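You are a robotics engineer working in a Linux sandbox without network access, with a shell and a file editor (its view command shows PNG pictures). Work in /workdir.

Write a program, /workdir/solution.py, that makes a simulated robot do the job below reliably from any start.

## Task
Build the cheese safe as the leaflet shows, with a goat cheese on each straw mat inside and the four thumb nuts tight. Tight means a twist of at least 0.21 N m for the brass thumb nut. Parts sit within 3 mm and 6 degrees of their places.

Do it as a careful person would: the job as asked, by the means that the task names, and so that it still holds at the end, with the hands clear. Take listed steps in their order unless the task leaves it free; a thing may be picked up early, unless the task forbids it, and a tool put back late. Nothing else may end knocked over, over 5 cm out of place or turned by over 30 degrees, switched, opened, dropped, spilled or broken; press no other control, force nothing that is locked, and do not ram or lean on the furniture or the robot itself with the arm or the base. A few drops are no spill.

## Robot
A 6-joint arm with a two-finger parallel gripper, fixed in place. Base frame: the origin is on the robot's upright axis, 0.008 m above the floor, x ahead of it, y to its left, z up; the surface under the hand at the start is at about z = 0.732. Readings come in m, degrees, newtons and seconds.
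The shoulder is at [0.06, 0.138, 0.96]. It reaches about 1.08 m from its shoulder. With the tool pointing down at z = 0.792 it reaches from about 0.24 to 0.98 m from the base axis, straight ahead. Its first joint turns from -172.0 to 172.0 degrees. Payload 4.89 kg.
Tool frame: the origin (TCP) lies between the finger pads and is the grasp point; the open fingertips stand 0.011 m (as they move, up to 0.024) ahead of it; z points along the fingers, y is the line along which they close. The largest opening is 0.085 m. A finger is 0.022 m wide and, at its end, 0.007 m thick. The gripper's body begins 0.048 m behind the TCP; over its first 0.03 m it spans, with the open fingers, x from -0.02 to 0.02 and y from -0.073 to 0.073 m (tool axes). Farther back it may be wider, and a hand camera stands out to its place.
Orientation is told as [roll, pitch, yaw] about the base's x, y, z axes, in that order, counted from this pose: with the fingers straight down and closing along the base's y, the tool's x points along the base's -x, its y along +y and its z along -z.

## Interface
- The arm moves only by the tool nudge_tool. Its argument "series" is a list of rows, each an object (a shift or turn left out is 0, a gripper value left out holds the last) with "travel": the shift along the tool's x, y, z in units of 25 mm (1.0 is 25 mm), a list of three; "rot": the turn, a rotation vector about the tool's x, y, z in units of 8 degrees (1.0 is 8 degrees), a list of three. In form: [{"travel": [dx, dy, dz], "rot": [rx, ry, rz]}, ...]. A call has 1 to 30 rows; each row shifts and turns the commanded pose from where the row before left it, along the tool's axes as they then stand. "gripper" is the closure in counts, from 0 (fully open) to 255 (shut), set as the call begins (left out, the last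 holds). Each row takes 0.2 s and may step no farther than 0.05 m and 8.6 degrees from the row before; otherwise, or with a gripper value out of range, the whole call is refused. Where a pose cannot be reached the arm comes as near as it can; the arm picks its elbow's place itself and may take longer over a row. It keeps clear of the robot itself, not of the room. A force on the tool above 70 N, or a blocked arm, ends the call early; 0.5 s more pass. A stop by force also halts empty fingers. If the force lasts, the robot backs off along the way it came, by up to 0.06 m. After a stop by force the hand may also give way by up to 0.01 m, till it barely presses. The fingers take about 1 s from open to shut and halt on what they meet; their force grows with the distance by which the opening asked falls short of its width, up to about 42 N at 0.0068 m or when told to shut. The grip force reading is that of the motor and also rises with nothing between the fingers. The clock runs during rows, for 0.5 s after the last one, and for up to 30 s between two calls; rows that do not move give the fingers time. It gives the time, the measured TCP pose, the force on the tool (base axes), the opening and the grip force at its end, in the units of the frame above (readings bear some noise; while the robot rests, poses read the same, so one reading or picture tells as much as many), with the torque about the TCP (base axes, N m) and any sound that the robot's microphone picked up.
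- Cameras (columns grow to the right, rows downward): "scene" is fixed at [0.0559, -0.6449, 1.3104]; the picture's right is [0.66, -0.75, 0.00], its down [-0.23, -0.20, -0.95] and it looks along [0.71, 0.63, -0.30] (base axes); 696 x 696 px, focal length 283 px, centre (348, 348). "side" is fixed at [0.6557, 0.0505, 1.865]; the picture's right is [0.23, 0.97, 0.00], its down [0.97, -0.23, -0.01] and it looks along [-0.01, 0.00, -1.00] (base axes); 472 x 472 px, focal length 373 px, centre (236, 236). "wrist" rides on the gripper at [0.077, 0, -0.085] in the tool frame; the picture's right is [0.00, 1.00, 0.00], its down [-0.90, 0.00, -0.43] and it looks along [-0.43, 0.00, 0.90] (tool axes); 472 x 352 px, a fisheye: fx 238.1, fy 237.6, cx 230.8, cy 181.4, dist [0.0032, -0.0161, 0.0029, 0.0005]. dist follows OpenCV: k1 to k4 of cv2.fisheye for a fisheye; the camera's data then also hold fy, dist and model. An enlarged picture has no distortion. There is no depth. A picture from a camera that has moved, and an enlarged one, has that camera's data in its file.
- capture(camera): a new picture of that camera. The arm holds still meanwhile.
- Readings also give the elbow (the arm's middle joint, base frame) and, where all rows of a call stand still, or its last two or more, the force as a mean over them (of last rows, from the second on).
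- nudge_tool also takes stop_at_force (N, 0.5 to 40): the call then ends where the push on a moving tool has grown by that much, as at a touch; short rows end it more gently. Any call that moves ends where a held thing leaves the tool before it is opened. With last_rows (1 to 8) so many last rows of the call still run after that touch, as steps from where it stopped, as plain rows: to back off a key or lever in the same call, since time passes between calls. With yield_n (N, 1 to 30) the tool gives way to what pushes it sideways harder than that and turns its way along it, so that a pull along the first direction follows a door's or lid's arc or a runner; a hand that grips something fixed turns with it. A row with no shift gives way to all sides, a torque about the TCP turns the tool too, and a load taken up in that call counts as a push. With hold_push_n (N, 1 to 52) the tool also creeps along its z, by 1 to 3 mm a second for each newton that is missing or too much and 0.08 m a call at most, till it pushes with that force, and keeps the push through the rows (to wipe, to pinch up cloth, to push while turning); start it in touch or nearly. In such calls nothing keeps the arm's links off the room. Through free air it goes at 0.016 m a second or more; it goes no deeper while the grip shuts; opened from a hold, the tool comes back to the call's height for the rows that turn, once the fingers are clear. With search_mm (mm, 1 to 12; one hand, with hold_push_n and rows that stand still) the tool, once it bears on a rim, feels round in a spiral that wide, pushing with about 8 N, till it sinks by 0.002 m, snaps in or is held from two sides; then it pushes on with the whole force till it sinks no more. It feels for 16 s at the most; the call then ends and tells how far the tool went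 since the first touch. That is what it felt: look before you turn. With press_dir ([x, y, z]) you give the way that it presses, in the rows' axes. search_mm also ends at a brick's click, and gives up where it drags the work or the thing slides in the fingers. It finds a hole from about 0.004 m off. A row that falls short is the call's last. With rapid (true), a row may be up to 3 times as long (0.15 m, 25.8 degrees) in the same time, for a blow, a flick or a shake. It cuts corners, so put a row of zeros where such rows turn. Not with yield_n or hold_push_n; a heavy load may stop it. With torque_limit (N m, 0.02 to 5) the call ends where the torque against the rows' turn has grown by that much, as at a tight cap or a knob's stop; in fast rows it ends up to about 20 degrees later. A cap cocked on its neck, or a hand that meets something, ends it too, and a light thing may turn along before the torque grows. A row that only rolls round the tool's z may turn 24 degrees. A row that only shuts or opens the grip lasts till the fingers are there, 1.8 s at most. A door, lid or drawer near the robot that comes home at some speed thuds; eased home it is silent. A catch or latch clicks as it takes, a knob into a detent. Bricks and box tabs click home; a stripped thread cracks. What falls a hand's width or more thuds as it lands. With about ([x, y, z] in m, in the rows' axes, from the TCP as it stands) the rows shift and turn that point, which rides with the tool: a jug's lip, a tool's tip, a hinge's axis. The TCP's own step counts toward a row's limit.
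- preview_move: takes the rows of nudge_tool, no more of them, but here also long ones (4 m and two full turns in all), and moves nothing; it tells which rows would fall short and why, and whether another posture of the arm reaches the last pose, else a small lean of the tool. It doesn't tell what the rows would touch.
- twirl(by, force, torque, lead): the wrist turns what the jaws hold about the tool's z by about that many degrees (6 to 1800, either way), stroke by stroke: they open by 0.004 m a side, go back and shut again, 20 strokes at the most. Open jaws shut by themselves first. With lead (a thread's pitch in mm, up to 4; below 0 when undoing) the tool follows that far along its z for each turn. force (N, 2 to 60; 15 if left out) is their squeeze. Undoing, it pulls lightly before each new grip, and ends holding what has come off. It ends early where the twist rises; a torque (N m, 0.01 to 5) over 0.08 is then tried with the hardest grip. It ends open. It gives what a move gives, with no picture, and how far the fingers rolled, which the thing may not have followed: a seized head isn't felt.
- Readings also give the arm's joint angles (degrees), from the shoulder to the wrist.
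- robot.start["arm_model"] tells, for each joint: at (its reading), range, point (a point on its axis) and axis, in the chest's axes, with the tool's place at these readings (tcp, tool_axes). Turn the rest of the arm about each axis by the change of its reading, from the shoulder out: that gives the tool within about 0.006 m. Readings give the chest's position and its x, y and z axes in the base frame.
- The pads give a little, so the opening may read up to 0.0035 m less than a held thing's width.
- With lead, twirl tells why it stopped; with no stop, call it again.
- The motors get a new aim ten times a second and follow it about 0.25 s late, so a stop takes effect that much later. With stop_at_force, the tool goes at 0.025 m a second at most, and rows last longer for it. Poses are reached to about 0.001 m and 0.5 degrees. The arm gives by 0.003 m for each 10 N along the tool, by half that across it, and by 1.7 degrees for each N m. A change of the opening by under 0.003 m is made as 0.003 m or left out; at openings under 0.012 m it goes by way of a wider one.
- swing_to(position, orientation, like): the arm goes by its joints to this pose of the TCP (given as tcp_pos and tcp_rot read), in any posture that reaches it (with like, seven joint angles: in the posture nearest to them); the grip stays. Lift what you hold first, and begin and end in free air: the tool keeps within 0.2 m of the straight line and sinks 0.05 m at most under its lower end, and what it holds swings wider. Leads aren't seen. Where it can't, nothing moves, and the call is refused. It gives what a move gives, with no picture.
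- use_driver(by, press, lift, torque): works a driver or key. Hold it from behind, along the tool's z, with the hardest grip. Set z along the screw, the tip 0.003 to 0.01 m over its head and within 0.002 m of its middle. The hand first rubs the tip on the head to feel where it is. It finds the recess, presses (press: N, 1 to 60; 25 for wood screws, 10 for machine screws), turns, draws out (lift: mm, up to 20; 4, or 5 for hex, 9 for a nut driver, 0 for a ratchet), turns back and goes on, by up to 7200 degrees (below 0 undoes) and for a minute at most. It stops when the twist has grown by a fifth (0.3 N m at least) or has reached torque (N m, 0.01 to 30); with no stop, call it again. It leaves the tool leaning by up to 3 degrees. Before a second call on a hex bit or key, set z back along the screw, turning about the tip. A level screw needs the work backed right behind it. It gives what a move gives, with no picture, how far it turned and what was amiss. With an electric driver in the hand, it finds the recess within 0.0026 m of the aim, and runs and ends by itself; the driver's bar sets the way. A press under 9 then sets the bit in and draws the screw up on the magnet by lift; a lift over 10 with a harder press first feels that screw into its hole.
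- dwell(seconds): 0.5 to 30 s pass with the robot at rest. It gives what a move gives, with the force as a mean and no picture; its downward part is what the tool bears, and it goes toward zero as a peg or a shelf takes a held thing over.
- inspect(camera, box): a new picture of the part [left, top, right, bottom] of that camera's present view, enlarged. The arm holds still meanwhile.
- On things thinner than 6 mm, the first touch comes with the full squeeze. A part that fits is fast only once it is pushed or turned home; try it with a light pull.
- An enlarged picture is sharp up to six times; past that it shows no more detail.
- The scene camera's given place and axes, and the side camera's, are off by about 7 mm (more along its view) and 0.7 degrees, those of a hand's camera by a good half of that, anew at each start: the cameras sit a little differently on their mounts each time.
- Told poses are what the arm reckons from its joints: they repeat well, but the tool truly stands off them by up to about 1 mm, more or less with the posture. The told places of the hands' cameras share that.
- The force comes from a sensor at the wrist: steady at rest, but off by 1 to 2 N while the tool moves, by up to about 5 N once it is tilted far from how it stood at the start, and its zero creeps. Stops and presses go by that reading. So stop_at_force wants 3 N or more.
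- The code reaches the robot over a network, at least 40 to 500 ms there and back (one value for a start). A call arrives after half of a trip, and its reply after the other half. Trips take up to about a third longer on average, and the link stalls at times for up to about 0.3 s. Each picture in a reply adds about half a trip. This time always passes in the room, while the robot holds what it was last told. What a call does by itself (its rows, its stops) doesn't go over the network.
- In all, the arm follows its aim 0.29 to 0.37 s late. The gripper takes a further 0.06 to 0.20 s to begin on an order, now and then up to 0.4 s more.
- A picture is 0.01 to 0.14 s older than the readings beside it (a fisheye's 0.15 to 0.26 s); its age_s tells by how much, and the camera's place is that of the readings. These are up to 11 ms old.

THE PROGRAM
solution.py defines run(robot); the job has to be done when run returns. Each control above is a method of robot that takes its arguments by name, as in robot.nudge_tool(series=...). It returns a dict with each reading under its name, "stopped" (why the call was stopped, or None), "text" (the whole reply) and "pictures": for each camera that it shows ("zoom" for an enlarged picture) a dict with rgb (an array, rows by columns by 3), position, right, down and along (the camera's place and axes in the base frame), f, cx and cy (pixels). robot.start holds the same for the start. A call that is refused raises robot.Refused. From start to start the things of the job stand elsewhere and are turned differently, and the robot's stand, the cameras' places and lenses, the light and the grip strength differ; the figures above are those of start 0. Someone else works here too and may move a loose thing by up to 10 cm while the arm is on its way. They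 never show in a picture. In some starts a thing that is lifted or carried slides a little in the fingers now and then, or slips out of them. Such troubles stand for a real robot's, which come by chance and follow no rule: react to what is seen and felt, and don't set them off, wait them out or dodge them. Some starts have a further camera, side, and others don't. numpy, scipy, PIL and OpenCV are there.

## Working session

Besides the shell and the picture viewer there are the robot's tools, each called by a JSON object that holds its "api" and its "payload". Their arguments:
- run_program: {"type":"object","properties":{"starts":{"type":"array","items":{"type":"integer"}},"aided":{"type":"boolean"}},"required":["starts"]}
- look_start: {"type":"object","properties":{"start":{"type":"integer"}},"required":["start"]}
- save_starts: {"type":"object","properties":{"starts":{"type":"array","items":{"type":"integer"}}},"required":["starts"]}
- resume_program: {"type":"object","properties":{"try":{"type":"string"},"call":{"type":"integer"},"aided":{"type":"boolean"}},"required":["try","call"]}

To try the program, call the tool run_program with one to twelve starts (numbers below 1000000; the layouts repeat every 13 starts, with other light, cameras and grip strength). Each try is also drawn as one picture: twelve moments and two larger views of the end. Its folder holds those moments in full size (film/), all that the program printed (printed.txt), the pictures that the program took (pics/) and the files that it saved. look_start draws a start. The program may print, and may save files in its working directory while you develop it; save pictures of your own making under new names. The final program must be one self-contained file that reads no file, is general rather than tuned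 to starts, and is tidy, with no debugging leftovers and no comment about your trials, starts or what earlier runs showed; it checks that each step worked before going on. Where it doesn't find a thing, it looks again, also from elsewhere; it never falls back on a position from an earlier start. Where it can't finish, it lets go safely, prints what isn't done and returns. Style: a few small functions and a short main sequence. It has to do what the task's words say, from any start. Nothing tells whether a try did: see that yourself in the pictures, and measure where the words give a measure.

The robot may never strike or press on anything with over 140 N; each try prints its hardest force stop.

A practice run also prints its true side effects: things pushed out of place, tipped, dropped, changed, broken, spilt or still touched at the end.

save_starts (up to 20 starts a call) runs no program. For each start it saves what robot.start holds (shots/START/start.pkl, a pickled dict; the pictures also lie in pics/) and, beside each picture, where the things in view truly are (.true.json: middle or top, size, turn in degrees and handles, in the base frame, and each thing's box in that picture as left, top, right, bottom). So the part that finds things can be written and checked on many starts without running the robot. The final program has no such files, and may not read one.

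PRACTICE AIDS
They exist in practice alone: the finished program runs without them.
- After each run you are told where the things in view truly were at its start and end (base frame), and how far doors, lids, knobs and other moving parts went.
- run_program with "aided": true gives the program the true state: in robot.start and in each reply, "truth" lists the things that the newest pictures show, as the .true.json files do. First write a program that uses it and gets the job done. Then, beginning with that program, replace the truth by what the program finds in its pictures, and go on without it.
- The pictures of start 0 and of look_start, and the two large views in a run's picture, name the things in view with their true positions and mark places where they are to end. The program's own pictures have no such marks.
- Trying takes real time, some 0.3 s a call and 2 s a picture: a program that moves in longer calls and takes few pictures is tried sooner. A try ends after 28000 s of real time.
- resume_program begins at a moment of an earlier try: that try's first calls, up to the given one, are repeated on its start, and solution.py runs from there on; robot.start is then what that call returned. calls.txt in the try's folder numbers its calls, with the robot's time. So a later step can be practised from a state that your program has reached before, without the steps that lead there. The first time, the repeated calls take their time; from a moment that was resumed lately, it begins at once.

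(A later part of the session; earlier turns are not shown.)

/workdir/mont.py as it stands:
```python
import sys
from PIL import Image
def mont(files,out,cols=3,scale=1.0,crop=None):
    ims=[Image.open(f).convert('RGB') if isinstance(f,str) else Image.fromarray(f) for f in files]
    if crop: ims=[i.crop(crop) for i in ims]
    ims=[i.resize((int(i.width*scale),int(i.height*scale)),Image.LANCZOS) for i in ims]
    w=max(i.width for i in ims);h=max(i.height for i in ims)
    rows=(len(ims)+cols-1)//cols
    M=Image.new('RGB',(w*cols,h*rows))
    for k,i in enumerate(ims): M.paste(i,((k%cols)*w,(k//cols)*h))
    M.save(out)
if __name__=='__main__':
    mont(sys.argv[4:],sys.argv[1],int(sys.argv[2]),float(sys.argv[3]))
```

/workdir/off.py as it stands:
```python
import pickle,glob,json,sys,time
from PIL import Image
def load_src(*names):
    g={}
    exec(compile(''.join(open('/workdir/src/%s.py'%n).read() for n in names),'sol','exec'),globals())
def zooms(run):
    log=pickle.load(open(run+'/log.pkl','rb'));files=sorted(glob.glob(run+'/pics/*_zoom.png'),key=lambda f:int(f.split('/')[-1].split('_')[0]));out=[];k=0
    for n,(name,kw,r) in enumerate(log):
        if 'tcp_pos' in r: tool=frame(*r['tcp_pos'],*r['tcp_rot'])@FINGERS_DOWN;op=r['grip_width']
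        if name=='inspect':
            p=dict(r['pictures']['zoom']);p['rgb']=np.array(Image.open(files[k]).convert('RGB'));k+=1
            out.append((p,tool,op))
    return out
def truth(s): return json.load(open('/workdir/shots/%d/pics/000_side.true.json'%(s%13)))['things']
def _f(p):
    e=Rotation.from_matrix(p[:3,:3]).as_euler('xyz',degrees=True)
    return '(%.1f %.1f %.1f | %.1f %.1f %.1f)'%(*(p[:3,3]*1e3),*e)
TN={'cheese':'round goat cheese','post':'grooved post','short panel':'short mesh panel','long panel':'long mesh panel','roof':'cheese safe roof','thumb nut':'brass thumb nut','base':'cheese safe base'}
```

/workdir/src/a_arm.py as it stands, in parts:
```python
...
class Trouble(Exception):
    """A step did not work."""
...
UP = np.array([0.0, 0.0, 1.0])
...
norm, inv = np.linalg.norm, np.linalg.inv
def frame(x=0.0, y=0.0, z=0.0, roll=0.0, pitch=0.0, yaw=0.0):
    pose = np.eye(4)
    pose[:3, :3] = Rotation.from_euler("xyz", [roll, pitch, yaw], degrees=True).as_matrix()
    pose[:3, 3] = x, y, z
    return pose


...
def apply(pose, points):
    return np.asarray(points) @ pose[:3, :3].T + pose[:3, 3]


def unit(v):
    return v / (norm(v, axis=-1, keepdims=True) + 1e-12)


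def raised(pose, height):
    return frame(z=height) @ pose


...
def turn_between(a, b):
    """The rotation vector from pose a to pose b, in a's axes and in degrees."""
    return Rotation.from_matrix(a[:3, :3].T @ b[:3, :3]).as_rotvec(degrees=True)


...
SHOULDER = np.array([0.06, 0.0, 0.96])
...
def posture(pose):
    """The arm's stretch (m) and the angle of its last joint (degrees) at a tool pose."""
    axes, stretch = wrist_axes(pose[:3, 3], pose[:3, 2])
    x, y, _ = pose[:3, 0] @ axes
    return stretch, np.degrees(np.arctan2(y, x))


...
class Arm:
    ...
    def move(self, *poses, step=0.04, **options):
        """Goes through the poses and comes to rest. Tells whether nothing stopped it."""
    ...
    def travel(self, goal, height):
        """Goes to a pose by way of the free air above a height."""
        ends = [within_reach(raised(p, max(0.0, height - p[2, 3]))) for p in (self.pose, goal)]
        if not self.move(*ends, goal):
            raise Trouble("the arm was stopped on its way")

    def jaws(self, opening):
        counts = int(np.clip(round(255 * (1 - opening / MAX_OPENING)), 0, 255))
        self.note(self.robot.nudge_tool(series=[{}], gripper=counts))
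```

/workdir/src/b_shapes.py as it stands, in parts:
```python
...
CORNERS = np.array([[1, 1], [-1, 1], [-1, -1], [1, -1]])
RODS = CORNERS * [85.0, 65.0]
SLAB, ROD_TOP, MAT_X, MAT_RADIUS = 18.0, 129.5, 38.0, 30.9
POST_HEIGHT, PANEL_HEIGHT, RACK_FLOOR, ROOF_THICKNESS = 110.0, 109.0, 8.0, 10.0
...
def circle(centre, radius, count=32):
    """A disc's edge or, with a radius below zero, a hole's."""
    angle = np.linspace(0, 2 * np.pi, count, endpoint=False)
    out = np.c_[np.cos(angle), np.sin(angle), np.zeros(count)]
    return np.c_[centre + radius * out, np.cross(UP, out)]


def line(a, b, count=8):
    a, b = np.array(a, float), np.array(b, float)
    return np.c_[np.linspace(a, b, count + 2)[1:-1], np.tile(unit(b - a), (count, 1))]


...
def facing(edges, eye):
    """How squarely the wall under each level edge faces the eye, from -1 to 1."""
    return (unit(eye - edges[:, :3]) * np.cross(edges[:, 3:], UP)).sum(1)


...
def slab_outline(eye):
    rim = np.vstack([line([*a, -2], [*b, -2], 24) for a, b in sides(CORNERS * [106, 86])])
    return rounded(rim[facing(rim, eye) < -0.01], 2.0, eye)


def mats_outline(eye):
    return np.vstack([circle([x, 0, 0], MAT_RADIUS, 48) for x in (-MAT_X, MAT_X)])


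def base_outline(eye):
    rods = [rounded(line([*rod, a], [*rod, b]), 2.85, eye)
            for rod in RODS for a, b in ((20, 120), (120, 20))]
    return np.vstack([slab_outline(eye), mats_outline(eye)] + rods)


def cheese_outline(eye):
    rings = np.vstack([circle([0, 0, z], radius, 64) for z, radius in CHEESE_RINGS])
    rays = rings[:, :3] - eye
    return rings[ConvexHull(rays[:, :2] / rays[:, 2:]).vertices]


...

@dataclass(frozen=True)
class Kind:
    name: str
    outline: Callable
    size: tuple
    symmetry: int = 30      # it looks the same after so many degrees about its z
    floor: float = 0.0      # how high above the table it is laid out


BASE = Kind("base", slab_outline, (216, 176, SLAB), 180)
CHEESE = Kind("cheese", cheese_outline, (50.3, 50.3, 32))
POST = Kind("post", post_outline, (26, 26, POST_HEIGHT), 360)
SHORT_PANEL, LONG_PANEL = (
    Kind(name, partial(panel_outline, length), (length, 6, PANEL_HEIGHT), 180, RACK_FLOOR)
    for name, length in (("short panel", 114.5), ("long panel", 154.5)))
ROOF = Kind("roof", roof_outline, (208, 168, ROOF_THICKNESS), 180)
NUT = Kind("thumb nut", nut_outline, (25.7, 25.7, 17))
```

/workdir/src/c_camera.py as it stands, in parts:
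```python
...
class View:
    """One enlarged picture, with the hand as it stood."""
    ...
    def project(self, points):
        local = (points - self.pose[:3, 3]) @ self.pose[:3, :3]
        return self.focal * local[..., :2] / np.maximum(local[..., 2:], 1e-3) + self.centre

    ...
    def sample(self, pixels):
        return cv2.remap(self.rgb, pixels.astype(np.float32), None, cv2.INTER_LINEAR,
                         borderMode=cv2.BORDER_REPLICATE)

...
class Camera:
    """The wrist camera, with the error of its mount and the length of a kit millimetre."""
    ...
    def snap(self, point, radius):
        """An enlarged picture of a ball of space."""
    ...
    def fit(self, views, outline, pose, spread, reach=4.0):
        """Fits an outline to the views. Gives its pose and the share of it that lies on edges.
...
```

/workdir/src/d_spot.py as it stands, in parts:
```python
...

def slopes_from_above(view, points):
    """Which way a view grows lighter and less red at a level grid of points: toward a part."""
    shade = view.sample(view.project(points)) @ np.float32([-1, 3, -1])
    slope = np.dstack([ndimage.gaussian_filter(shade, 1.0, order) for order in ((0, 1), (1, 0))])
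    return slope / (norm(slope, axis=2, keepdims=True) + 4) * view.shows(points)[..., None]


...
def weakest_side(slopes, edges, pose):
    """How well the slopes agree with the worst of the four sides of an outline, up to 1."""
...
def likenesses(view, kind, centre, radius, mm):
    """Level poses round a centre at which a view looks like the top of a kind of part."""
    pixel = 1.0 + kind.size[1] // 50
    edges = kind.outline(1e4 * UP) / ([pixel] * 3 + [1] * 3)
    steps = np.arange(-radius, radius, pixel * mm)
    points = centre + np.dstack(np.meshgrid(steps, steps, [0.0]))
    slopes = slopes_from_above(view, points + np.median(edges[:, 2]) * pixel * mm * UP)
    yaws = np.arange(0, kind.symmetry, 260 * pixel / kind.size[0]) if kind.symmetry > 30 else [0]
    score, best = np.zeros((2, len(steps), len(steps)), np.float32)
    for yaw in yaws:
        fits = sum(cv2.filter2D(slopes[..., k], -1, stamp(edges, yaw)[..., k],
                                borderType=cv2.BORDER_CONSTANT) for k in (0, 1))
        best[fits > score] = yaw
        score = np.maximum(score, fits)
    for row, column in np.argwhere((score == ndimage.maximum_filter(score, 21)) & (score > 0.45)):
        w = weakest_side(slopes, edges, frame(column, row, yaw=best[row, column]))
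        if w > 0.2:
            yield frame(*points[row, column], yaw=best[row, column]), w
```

View /workdir/pics/m.png

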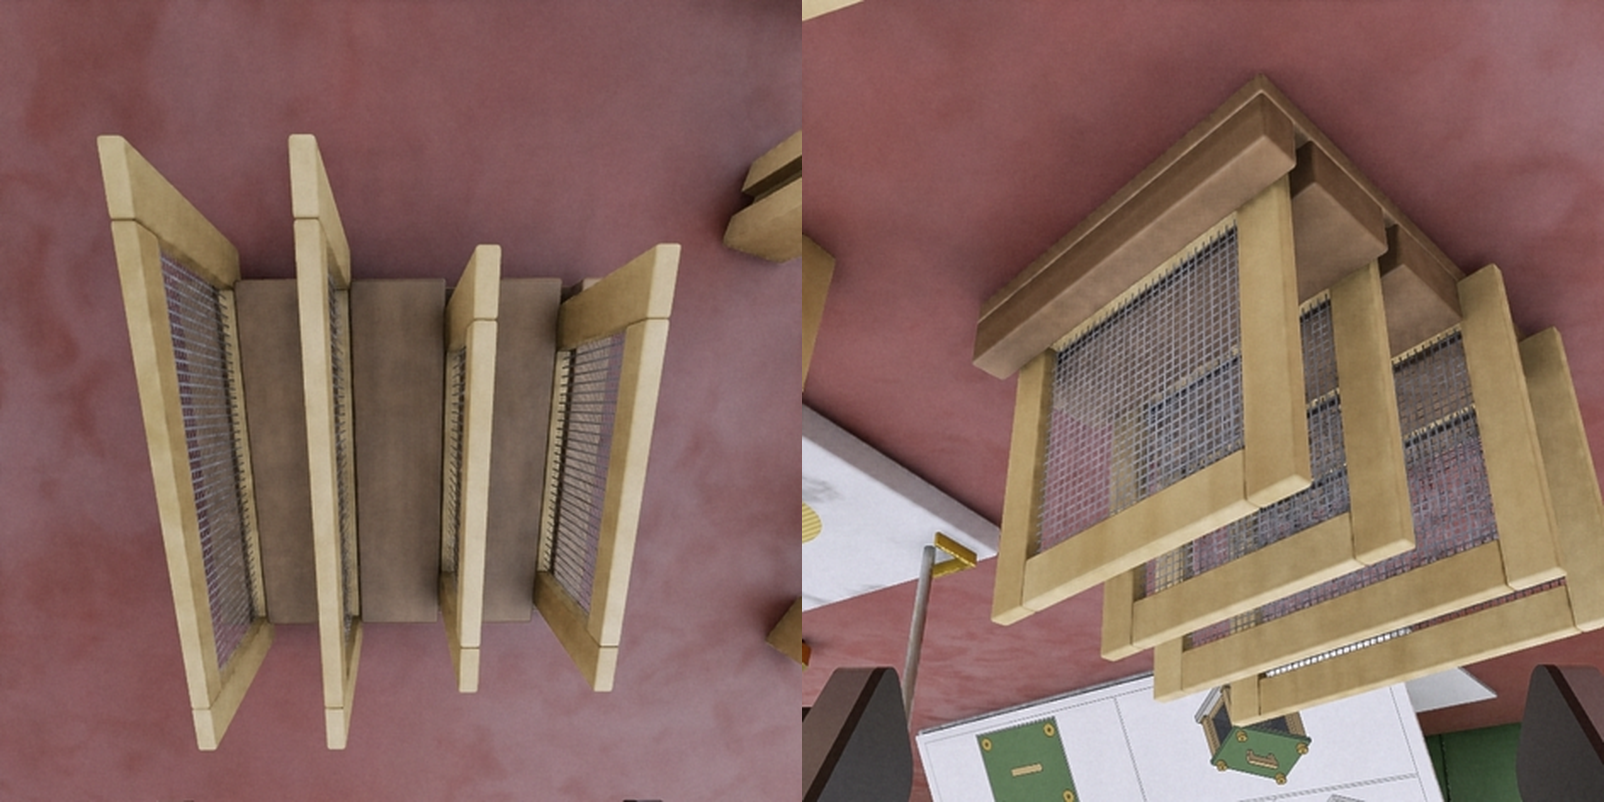

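```bash
cd /workdir && python3 - <<'E'
s=open('src/b_shapes.py').read()
i=s.index('@dataclass(frozen=True)')
s=s[:i]+'''@dataclass(frozen=True)
class Kind:
    name: str
    outline: Callable
    size: tuple
    symmetry: int           # it looks the same after so many degrees about its z
    pinches: tuple = ()     # where to grip it: how far toward the camera, and its z
    width: float = 0.0      # between the pads
    entry: float = 0.0      # how high above its place it meets its rod or grooves
    floor: float = 0.0      # how high above the table it is laid out


ROUND = 30
BASE = Kind("base", slab_outline, (216, 176, SLAB), 180)
ROD = Kind("rod", rod_outline, (6, 6, ROD_TOP), ROUND)
CHEESE = Kind("cheese", cheese_outline, (50.3, 50.3, 32), ROUND, ((0, -12),), 50.3)
POST = Kind("post", post_outline, (26, 26, POST_HEIGHT), 360, ((0, -20),), 26, ROD_TOP)
SHORT_PANEL = Kind("short panel", partial(panel_outline, 114.5), (114.5, 6, PANEL_HEIGHT), 180,
                   ((5, -14),), 6, POST_HEIGHT, RACK_FLOOR)
LONG_PANEL = Kind("long panel", partial(panel_outline, 154.5), (154.5, 6, PANEL_HEIGHT), 180,
                  ((25, -14),), 6, POST_HEIGHT, RACK_FLOOR)
ROOF = Kind("roof", roof_outline, (208, 168, ROOF_THICKNESS), 180, ((0, 18),), 13.5,
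            ROD_TOP - POST_HEIGHT)
NUT = Kind("thumb nut", nut_outline, (25.7, 25.7, 17), ROUND, ((0, 0),), 25.4)


@dataclass(eq=False)
class Part:
    kind: Kind
    pose: np.ndarray

    def distance(self, points, mm):
        """How far points lie outside of the part's box or drum."""
        half = np.array(self.kind.size) * mm / 2
        local = abs(apply(inv(self.pose), points) + half * UP)
        if self.kind.symmetry == ROUND:
            local = np.c_[norm(local[:, :2], axis=1), 0 * local[:, 1], local[:, 2]]
        return norm(np.maximum(local - half, 0), axis=1)


'''
s=s.replace('''def cheese_outline''','''def rod_outline(eye):
    """The free end of a rod, from above."""
    rim = circle([0, 0, -1.0], 2.9, 48)
    return rim[facing(rim, eye) < 0.03]


def cheese_outline''')
open('src/b_shapes.py','w').write(s)
s=open('src/d_spot.py').read()
s=s.replace('''        w = weakest_side(slopes, edges, frame(column, row, yaw=best[row, column]))
        if w > 0.2:
            yield frame(*points[row, column], yaw=best[row, column]), w
''','''        yaw = best[row, column]
        likeness = weakest_side(slopes, edges, frame(column, row, yaw=yaw))
        if likeness > 0.45:
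            yield frame(*points[row, column], yaw=yaw), likeness
''')
open('src/d_spot.py','w').write(s)
s=open('src/a_arm.py').read()
s=s.replace('''    def jaws(self''','''    def edge_toward(self, goal, tip):
        """A damped step that brings a point of the tool's frame toward its place at the goal.

        The joints stick and slip, so the tool's lean is left as it is."""
        here, there = apply(self.pose, tip), apply(goal, tip)
        yaw = self.pose[2, :3] @ turn_between(self.pose, goal)
        aim = here + (there - here) * [0.7, 0.7, 1.0]
        self.move(frame(*aim, yaw=0.7 * yaw) @ frame(*-here) @ self.pose, step=0.003)

    def lower(self, depth, step, force):
        """Feels its way straight down. Tells whether it got there without a touch."""
        before = self.force[2]
        free = self.move(raised(self.pose, -depth), step=step, stop_at_force=force)
        return free and self.force[2] - before < force

    def jaws(self''')
open('src/a_arm.py','w').write(s)
E
cat > src/e_bench.py <<'E'
# ---------------------------------------------------------------- what stands where

LOOSE_KINDS = CHEESE, POST, SHORT_PANEL, LONG_PANEL, ROOF, NUT
SURVEY = (0.1, -0.3), (-0.15, -0.3), (-0.15, 0.0), (0.1, 0.0), (0.1, 0.3), (-0.15, 0.3)
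LEVEL = [4, 4, 1, 0.1, 0.1, 4]
ON_TABLE = [4, 4, 0.01, 0.001, 0.001, 1]


class Bench:
    """Looks at the table and keeps track of the base and of the loose and the fitted parts."""

    def __init__(self, arm):
        self.arm, self.camera = arm, Camera(arm)
        self.base = None
        self.loose, self.fitted = [], []
        self.held = None

    def on_base(self, x, y, z, yaw=0.0):
        return self.base @ frame(*np.array([x, y, z]) * self.camera.mm, yaw=yaw)

    def table(self):
        return self.on_base(0, 0, -SLAB)[2, 3]

    def free_height(self):
        """The height from which the hand and its load pass over everything."""
        hang = 0.025
        if self.held:
            length, width, height = np.array(self.held.kind.size) * self.camera.mm
            box = list(product((-length / 2, length / 2), (-width / 2, width / 2), (0, -height)))
            corners = apply(self.held.pose, box)
            hang = max(hang, (corners[:, 2] + 0.3 * norm(corners[:, :2], axis=1)).max())
        return self.on_base(0, 0, ROD_TOP)[2, 3] + 0.025 + hang

    def hover(self, point, distance):
        """Brings the camera as nearly above a point as the arm allows."""
        distance = max(distance, self.free_height() - self.camera.on_tool[2, 3] - point[2])
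        now = np.clip(posture(self.arm.pose)[1], -150, 150)
        stances = {roll: self.camera.stance(point, distance, roll, ahead=0)
                   for roll in (now, 0, -90, 90, -150, 150)}
        roll = min(stances, key=lambda r: lean_of(stances[r]) + 0.01 * abs(r - now))
        self.arm.travel(stances[roll], self.free_height())

    def spot(self, view, kind, centre, radius):
        """The parts of a kind that a view shows with their tops at about the centre's height."""
        for guess, likeness in likenesses(view, kind, centre, radius, self.camera.mm):
            pose, quality = self.camera.fit([view], kind.outline, guess, LEVEL)
            LOG('   spot', kind.name, _f(pose), '%.2f %.2f' % (likeness, quality))
            if quality > 0.66 and likeness * quality > 0.48:
                yield Part(kind, pose)

    def scan(self, point, radius, kinds):
        """Takes a picture and brings the list of the loose parts round a point up to date."""
        view = self.camera.snap(point, radius)
        for kind in kinds:
            top = self.table() + (kind.floor + kind.size[2]) * self.camera.mm
            found = [part for part in self.spot(view, kind, np.r_[point[:2], top], 1.2 * radius)
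                     if not any(same_spot(part, other) for other in self.fitted)]
            self.loose = found + [
                part for part in self.loose if part.kind is not kind or
                (norm(part.pose[:2, 3] - point[:2]) > 0.4 * radius
                 and not any(same_spot(part, other) for other in found))]

    def survey(self, kinds, spread=1.0, roll=0.0):
        for ahead, left in SURVEY:
            point = self.base[:3, 3] + [spread * ahead, spread * left, 0.0]
            self.arm.travel(self.camera.stance(point, 0.42, roll, ahead=10), self.free_height())
            self.scan(point, 0.22, kinds)

    def find(self, kind):
        """A loose part of a kind, with a close view of it from above."""
        surveys = [(1.0, 0.0), (1.5, 60.0), (0.7, -90.0)]
        for _ in range(12):
            known = [part for part in self.loose if part.kind is kind]
            if not known and not surveys:
                break
            if not known:
                self.survey([kind], *surveys.pop(0))
                continue
            point = min((part.pose[:3, 3] for part in known), key=norm)
            radius = 0.6 * kind.size[0] * self.camera.mm + 0.015
            self.hover(point, 0.2 + radius)
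            self.scan(point, 0.1 + radius / 2, {kind, POST})
            for part in self.loose:
                if part.kind is kind and norm(part.pose[:3, 3] - point) < 0.015:
                    return part, self.camera.snap(part.pose[:3, 3], radius)
        raise Trouble(f"no loose {kind.name} is to be seen")

    def find_base(self, centre, height):
        """Roughly where the base is, sought from above a height."""
        for ahead, left in ((0.0, 0.0),) + SURVEY:
            point = centre + [ahead, left, 0.0]
            self.arm.travel(self.camera.stance(point, 0.5, ahead=0 if self.held else 12), height)
            view = self.camera.snap(point, 0.4)
            for guess, likeness in likenesses(view, MATS, point, 0.45, self.camera.mm):
                LOG('base likeness', _f(guess), likeness)
                return guess
        raise Trouble("the base is not to be seen")

    def measure_base(self):
        """Views the base from all round, for its pose, the kit's size and the camera's mount."""
        hand = self.arm.pose[:3, 3]
        for _ in range(3):
            self.camera.mount, self.camera.mm = np.eye(4), 0.001
            base = self.find_base(np.array([0.65, 0.15, 0.755]), hand[2] - 0.05)
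            middle, views = base[:3, 3], []
            out = unit((middle - SHOULDER) * [1, 1, 0])
            for roll, aside, lean_out, lean_left in CALIBRATION:
                axis = unit(lean_out * out + lean_left * np.cross(UP, out) - UP)
                stance = self.camera.stance(middle, 0.29 / np.sqrt(-axis[2]), roll, 8, aside, axis)
                self.arm.travel(stance, middle[2] + 0.195)
                views.append(self.camera.snap(middle + 0.03 * UP, 0.14))
            for reach in (16, 4):
                base, quality = self.camera.fit(views, base_outline, base, ALL_UNKNOWN, reach)
            LOG('base', _f(base), quality, self.camera.mm, _f(self.camera.mount))
            if quality > 0.84:
                self.base = base
                return
        raise Trouble("the base could not be measured")

    def sight_corners(self, corners):
        """Measures the base anew at some of its corners. Gives a view of each corner's rod."""
        for _ in range(3):
            wide, close = [], []
            for corner in corners:
                self.hover(self.on_base(*RODS[corner] + 16 * CORNERS[corner], 0)[:3, 3], 0.0)
                wide.append(self.camera.snap(self.on_base(*RODS[corner], 60)[:3, 3], 0.04))
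            base, quality = self.camera.fit(wide, corner_outline, self.base, ON_TABLE)
            LOG(' corners', corners, _f(inv(self.base) @ base), quality)
            if quality > 0.7:
                self.base = base
                return wide
            self.base = self.find_base(self.base[:3, 3], self.free_height())
        raise Trouble("the base is not where it was")


CALIBRATION = ((0, 0, 0, 0), (90, 18, 0, 0), (90, -18, 0, 0), (0, 0, 0.2, 0.5), (0, 0, 0.65, 0),
               (0, 0, 0.2, -0.5), (-90, -18, 0, 0), (-90, 18, 0, 0))
ALL_UNKNOWN = [8, 8, 15, 0.1, 0.1, 3, 5, 4, 4, 4, 0.5, 0.5, 0.5]


def same_spot(a, b):
    return a.kind is b.kind and norm(a.pose[:2, 3] - b.pose[:2, 3]) < 0.02


def lean_of(pose):
    return np.degrees(np.arccos(min(1.0, abs(pose[2, 2]))))


E
cat > t_base.py <<'E'
exec(open('off.py').read());load_src('a_arm','b_shapes','c_camera','d_spot')
from mont import mont
ims=[]
for s in (0,1,2,5,6,11):
    run='runs/010_start%d'%s;Z=zooms(run);base,mm,mount=pickle.load(open(run+'/cal.pkl','rb'))
    p,tool,op=Z[0];v=View(p,np.eye(4),tool,op);t0=time.time()
    print(s,_f(base),mm)
    for m in (.92,.96,1,1.04,1.08):
        for g,l in likenesses(v,BASE,np.array([.65,.15,.755]),.45,m/1e3): print('   ',m,_f(g),'%.2f'%l)
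    print(time.time()-t0)
    ims+=[p['rgb'],np.clip(v.rgb@[-1,3,-1],0,255).astype(np.uint8)]
mont(ims,'pics/m.png',4,.7)
E
python3 t_base.py
```

```text
0 (791.4 -15.6 748.0 | -0.2 0.1 -103.2) 0.0009341010598525092
0.8932101726531982
1 (675.7 96.6 760.9 | -0.1 -0.2 -102.9) 0.001008804601330971
0.8646762371063232
2 (577.0 391.1 761.1 | 0.1 0.0 -83.4) 0.0009808349349710076
0.8760018348693848
5 (767.9 -3.8 760.0 | -0.1 0.1 -103.3) 0.0009883710472823805
0.8770310878753662
6 (676.6 60.5 759.7 | -0.1 -0.1 -104.2) 0.0010468568350718228
0.8550779819488525
11 (743.3 91.0 753.0 | -0.1 0.0 -94.1) 0.0010290313106666173
0.828272819519043sol:489: RuntimeWarning: invalid value encountered in divide
```

View /workdir/pics/m.png

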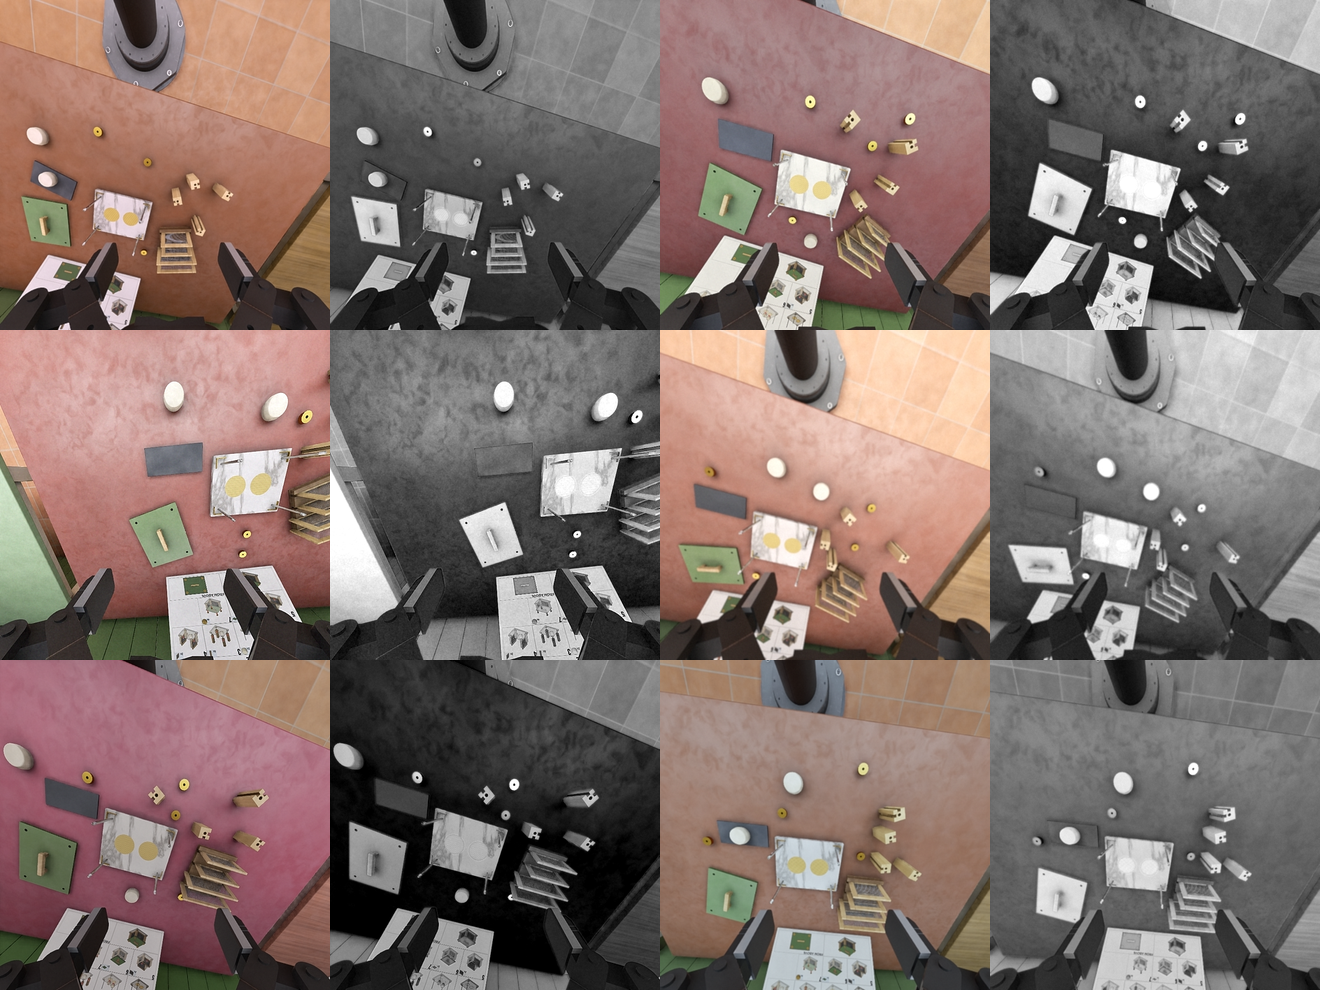

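```bash
cd /workdir && python3 - <<'E'
s=open('src/b_shapes.py').read()
s=s.replace('''    floor: float = 0.0      # how high above the table it is laid out
''','''    floor: float = 0.0      # how high above the table it is laid out
    tint: tuple = (-1, 3, -1)   # a mix of red, green and blue in which it outshines the table
''')
s=s.replace('''BASE = Kind("base", slab_outline, (216, 176, SLAB), 180)''','''BASE = Kind("base", slab_and_mats, (216, 176, SLAB), 180, tint=(-1, 1, 1))''')
s=s.replace('''def mats_outline(eye):
    return np.vstack([circle([x, 0, 0], MAT_RADIUS, 48) for x in (-MAT_X, MAT_X)])
''','''def slab_and_mats(eye):
    mats = [circle([x, 0, 0], -MAT_RADIUS, 48) for x in (-MAT_X, MAT_X)]
    return np.vstack([slab_outline(eye)] + mats)
''').replace("np.vstack([slab_outline(eye), mats_outline(eye)] + rods)","np.vstack([slab_and_mats(eye)] + rods)").replace("line([*a, -2], [*b, -2], 24)","line([*a, -2], [*b, -2], 40)")
open('src/b_shapes.py','w').write(s)
s=open('src/d_spot.py').read().replace("1e4 * UP","1e3 * UP")
open('src/d_spot.py','w').write(s)
E
python3 t_base.py
```

```text
0 (791.4 -15.6 748.0 | -0.2 0.1 -103.2) 0.0009341010598525092
0.8656477928161621
1 (675.7 96.6 760.9 | -0.1 -0.2 -102.9) 0.001008804601330971
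    0.96 (737.6 -188.6 755.0 | 0.0 0.0 154.1) 0.58
    1 (740.0 -188.0 755.0 | 0.0 0.0 154.1) 0.59
    1.04 (740.8 -187.7 755.0 | 0.0 0.0 154.1) 0.51
0.8469061851501465
2 (577.0 391.1 761.1 | 0.1 0.0 -83.4) 0.0009808349349710076
    0.92 (752.0 141.6 755.0 | 0.0 0.0 24.1) 0.62
    0.96 (753.0 141.6 755.0 | 0.0 0.0 24.1) 0.60
    1 (752.0 140.0 755.0 | 0.0 0.0 24.1) 0.49
0.8603811264038086
5 (767.9 -3.8 760.0 | -0.1 0.1 -103.3) 0.0009883710472823805
0.8768599033355713
6 (676.6 60.5 759.7 | -0.1 -0.1 -104.2) 0.0010468568350718228
0.8586258888244629
11 (743.3 91.0 753.0 | -0.1 0.0 -94.1) 0.0010290313106666173
0.8626041412353516
```

```bash
cd /workdir && python3 - <<'E'
s=open('src/b_shapes.py').read().replace("tint=(-1, 1, 1)","tint=(0, 0, 1)")
open('src/b_shapes.py','w').write(s)
s=open('src/d_spot.py').read()
s=s.replace('''def slopes_from_above(view, points):
    """Which way a view grows lighter and less red at a level grid of points: toward a part."""
    shade = view.sample(view.project(points)) @ np.float32([-1, 3, -1])''','''def slopes_from_above(view, points, tint):
    """Which way a view grows lighter in a tint, at each point of a level grid."""
    shade = view.sample(view.project(points)) @ np.float32(tint)''').replace("pixel * mm * UP)","pixel * mm * UP, kind.tint)")
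open('src/d_spot.py','w').write(s)
E
python3 t_base.py
```

```text
0 (791.4 -15.6 748.0 | -0.2 0.1 -103.2) 0.0009341010598525092
    0.92 (788.8 -9.3 755.0 | 0.0 0.0 77.0) 0.84
    0.96 (787.5 -8.2 755.0 | 0.0 0.0 77.0) 0.72
0.9388370513916016
1 (675.7 96.6 760.9 | -0.1 -0.2 -102.9) 0.001008804601330971
    0.96 (676.2 99.4 755.0 | 0.0 0.0 72.2) 0.68
    1 (676.0 100.0 755.0 | 0.0 0.0 77.0) 0.82
    1.04 (678.4 99.4 755.0 | 0.0 0.0 77.0) 0.85
    1.08 (675.2 101.8 755.0 | 0.0 0.0 77.0) 0.74
0.879995584487915
2 (577.0 391.1 761.1 | 0.1 0.0 -83.4) 0.0009808349349710076
    0.92 (752.0 141.6 755.0 | 0.0 0.0 24.1) 0.51
    0.92 (564.3 402.9 755.0 | 0.0 0.0 96.3) 0.46
    0.96 (568.6 398.9 755.0 | 0.0 0.0 101.1) 0.64
    1 (568.0 400.0 755.0 | 0.0 0.0 96.3) 0.78
    1.04 (570.2 398.9 755.0 | 0.0 0.0 96.3) 0.80
0.9162943363189697
5 (767.9 -3.8 760.0 | -0.1 0.1 -103.3) 0.0009883710472823805
    0.92 (774.1 -5.6 755.0 | 0.0 0.0 81.9) 0.55
    0.96 (772.2 -4.3 755.0 | 0.0 0.0 77.0) 0.65
    1 (772.0 -8.0 755.0 | 0.0 0.0 77.0) 0.79
    1.04 (774.1 -8.8 755.0 | 0.0 0.0 77.0) 0.80
    1.08 (774.6 -10.6 755.0 | 0.0 0.0 77.0) 0.49
1.002533197402954
6 (676.6 60.5 759.7 | -0.1 -0.1 -104.2) 0.0010468568350718228
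    1 (680.0 56.0 755.0 | 0.0 0.0 72.2) 0.51
    1.04 (682.6 57.8 755.0 | 0.0 0.0 72.2) 0.68
    1.08 (679.5 58.6 755.0 | 0.0 0.0 77.0) 0.72
0.9268267154693604
11 (743.3 91.0 753.0 | -0.1 0.0 -94.1) 0.0010290313106666173
    0.96 (745.3 91.7 755.0 | 0.0 0.0 81.9) 0.52
    1 (744.0 92.0 755.0 | 0.0 0.0 81.9) 0.71
    1.04 (745.0 91.0 755.0 | 0.0 0.0 86.7) 0.84
    1.08 (744.3 93.1 755.0 | 0.0 0.0 86.7) 0.83
0.9217116832733154
```

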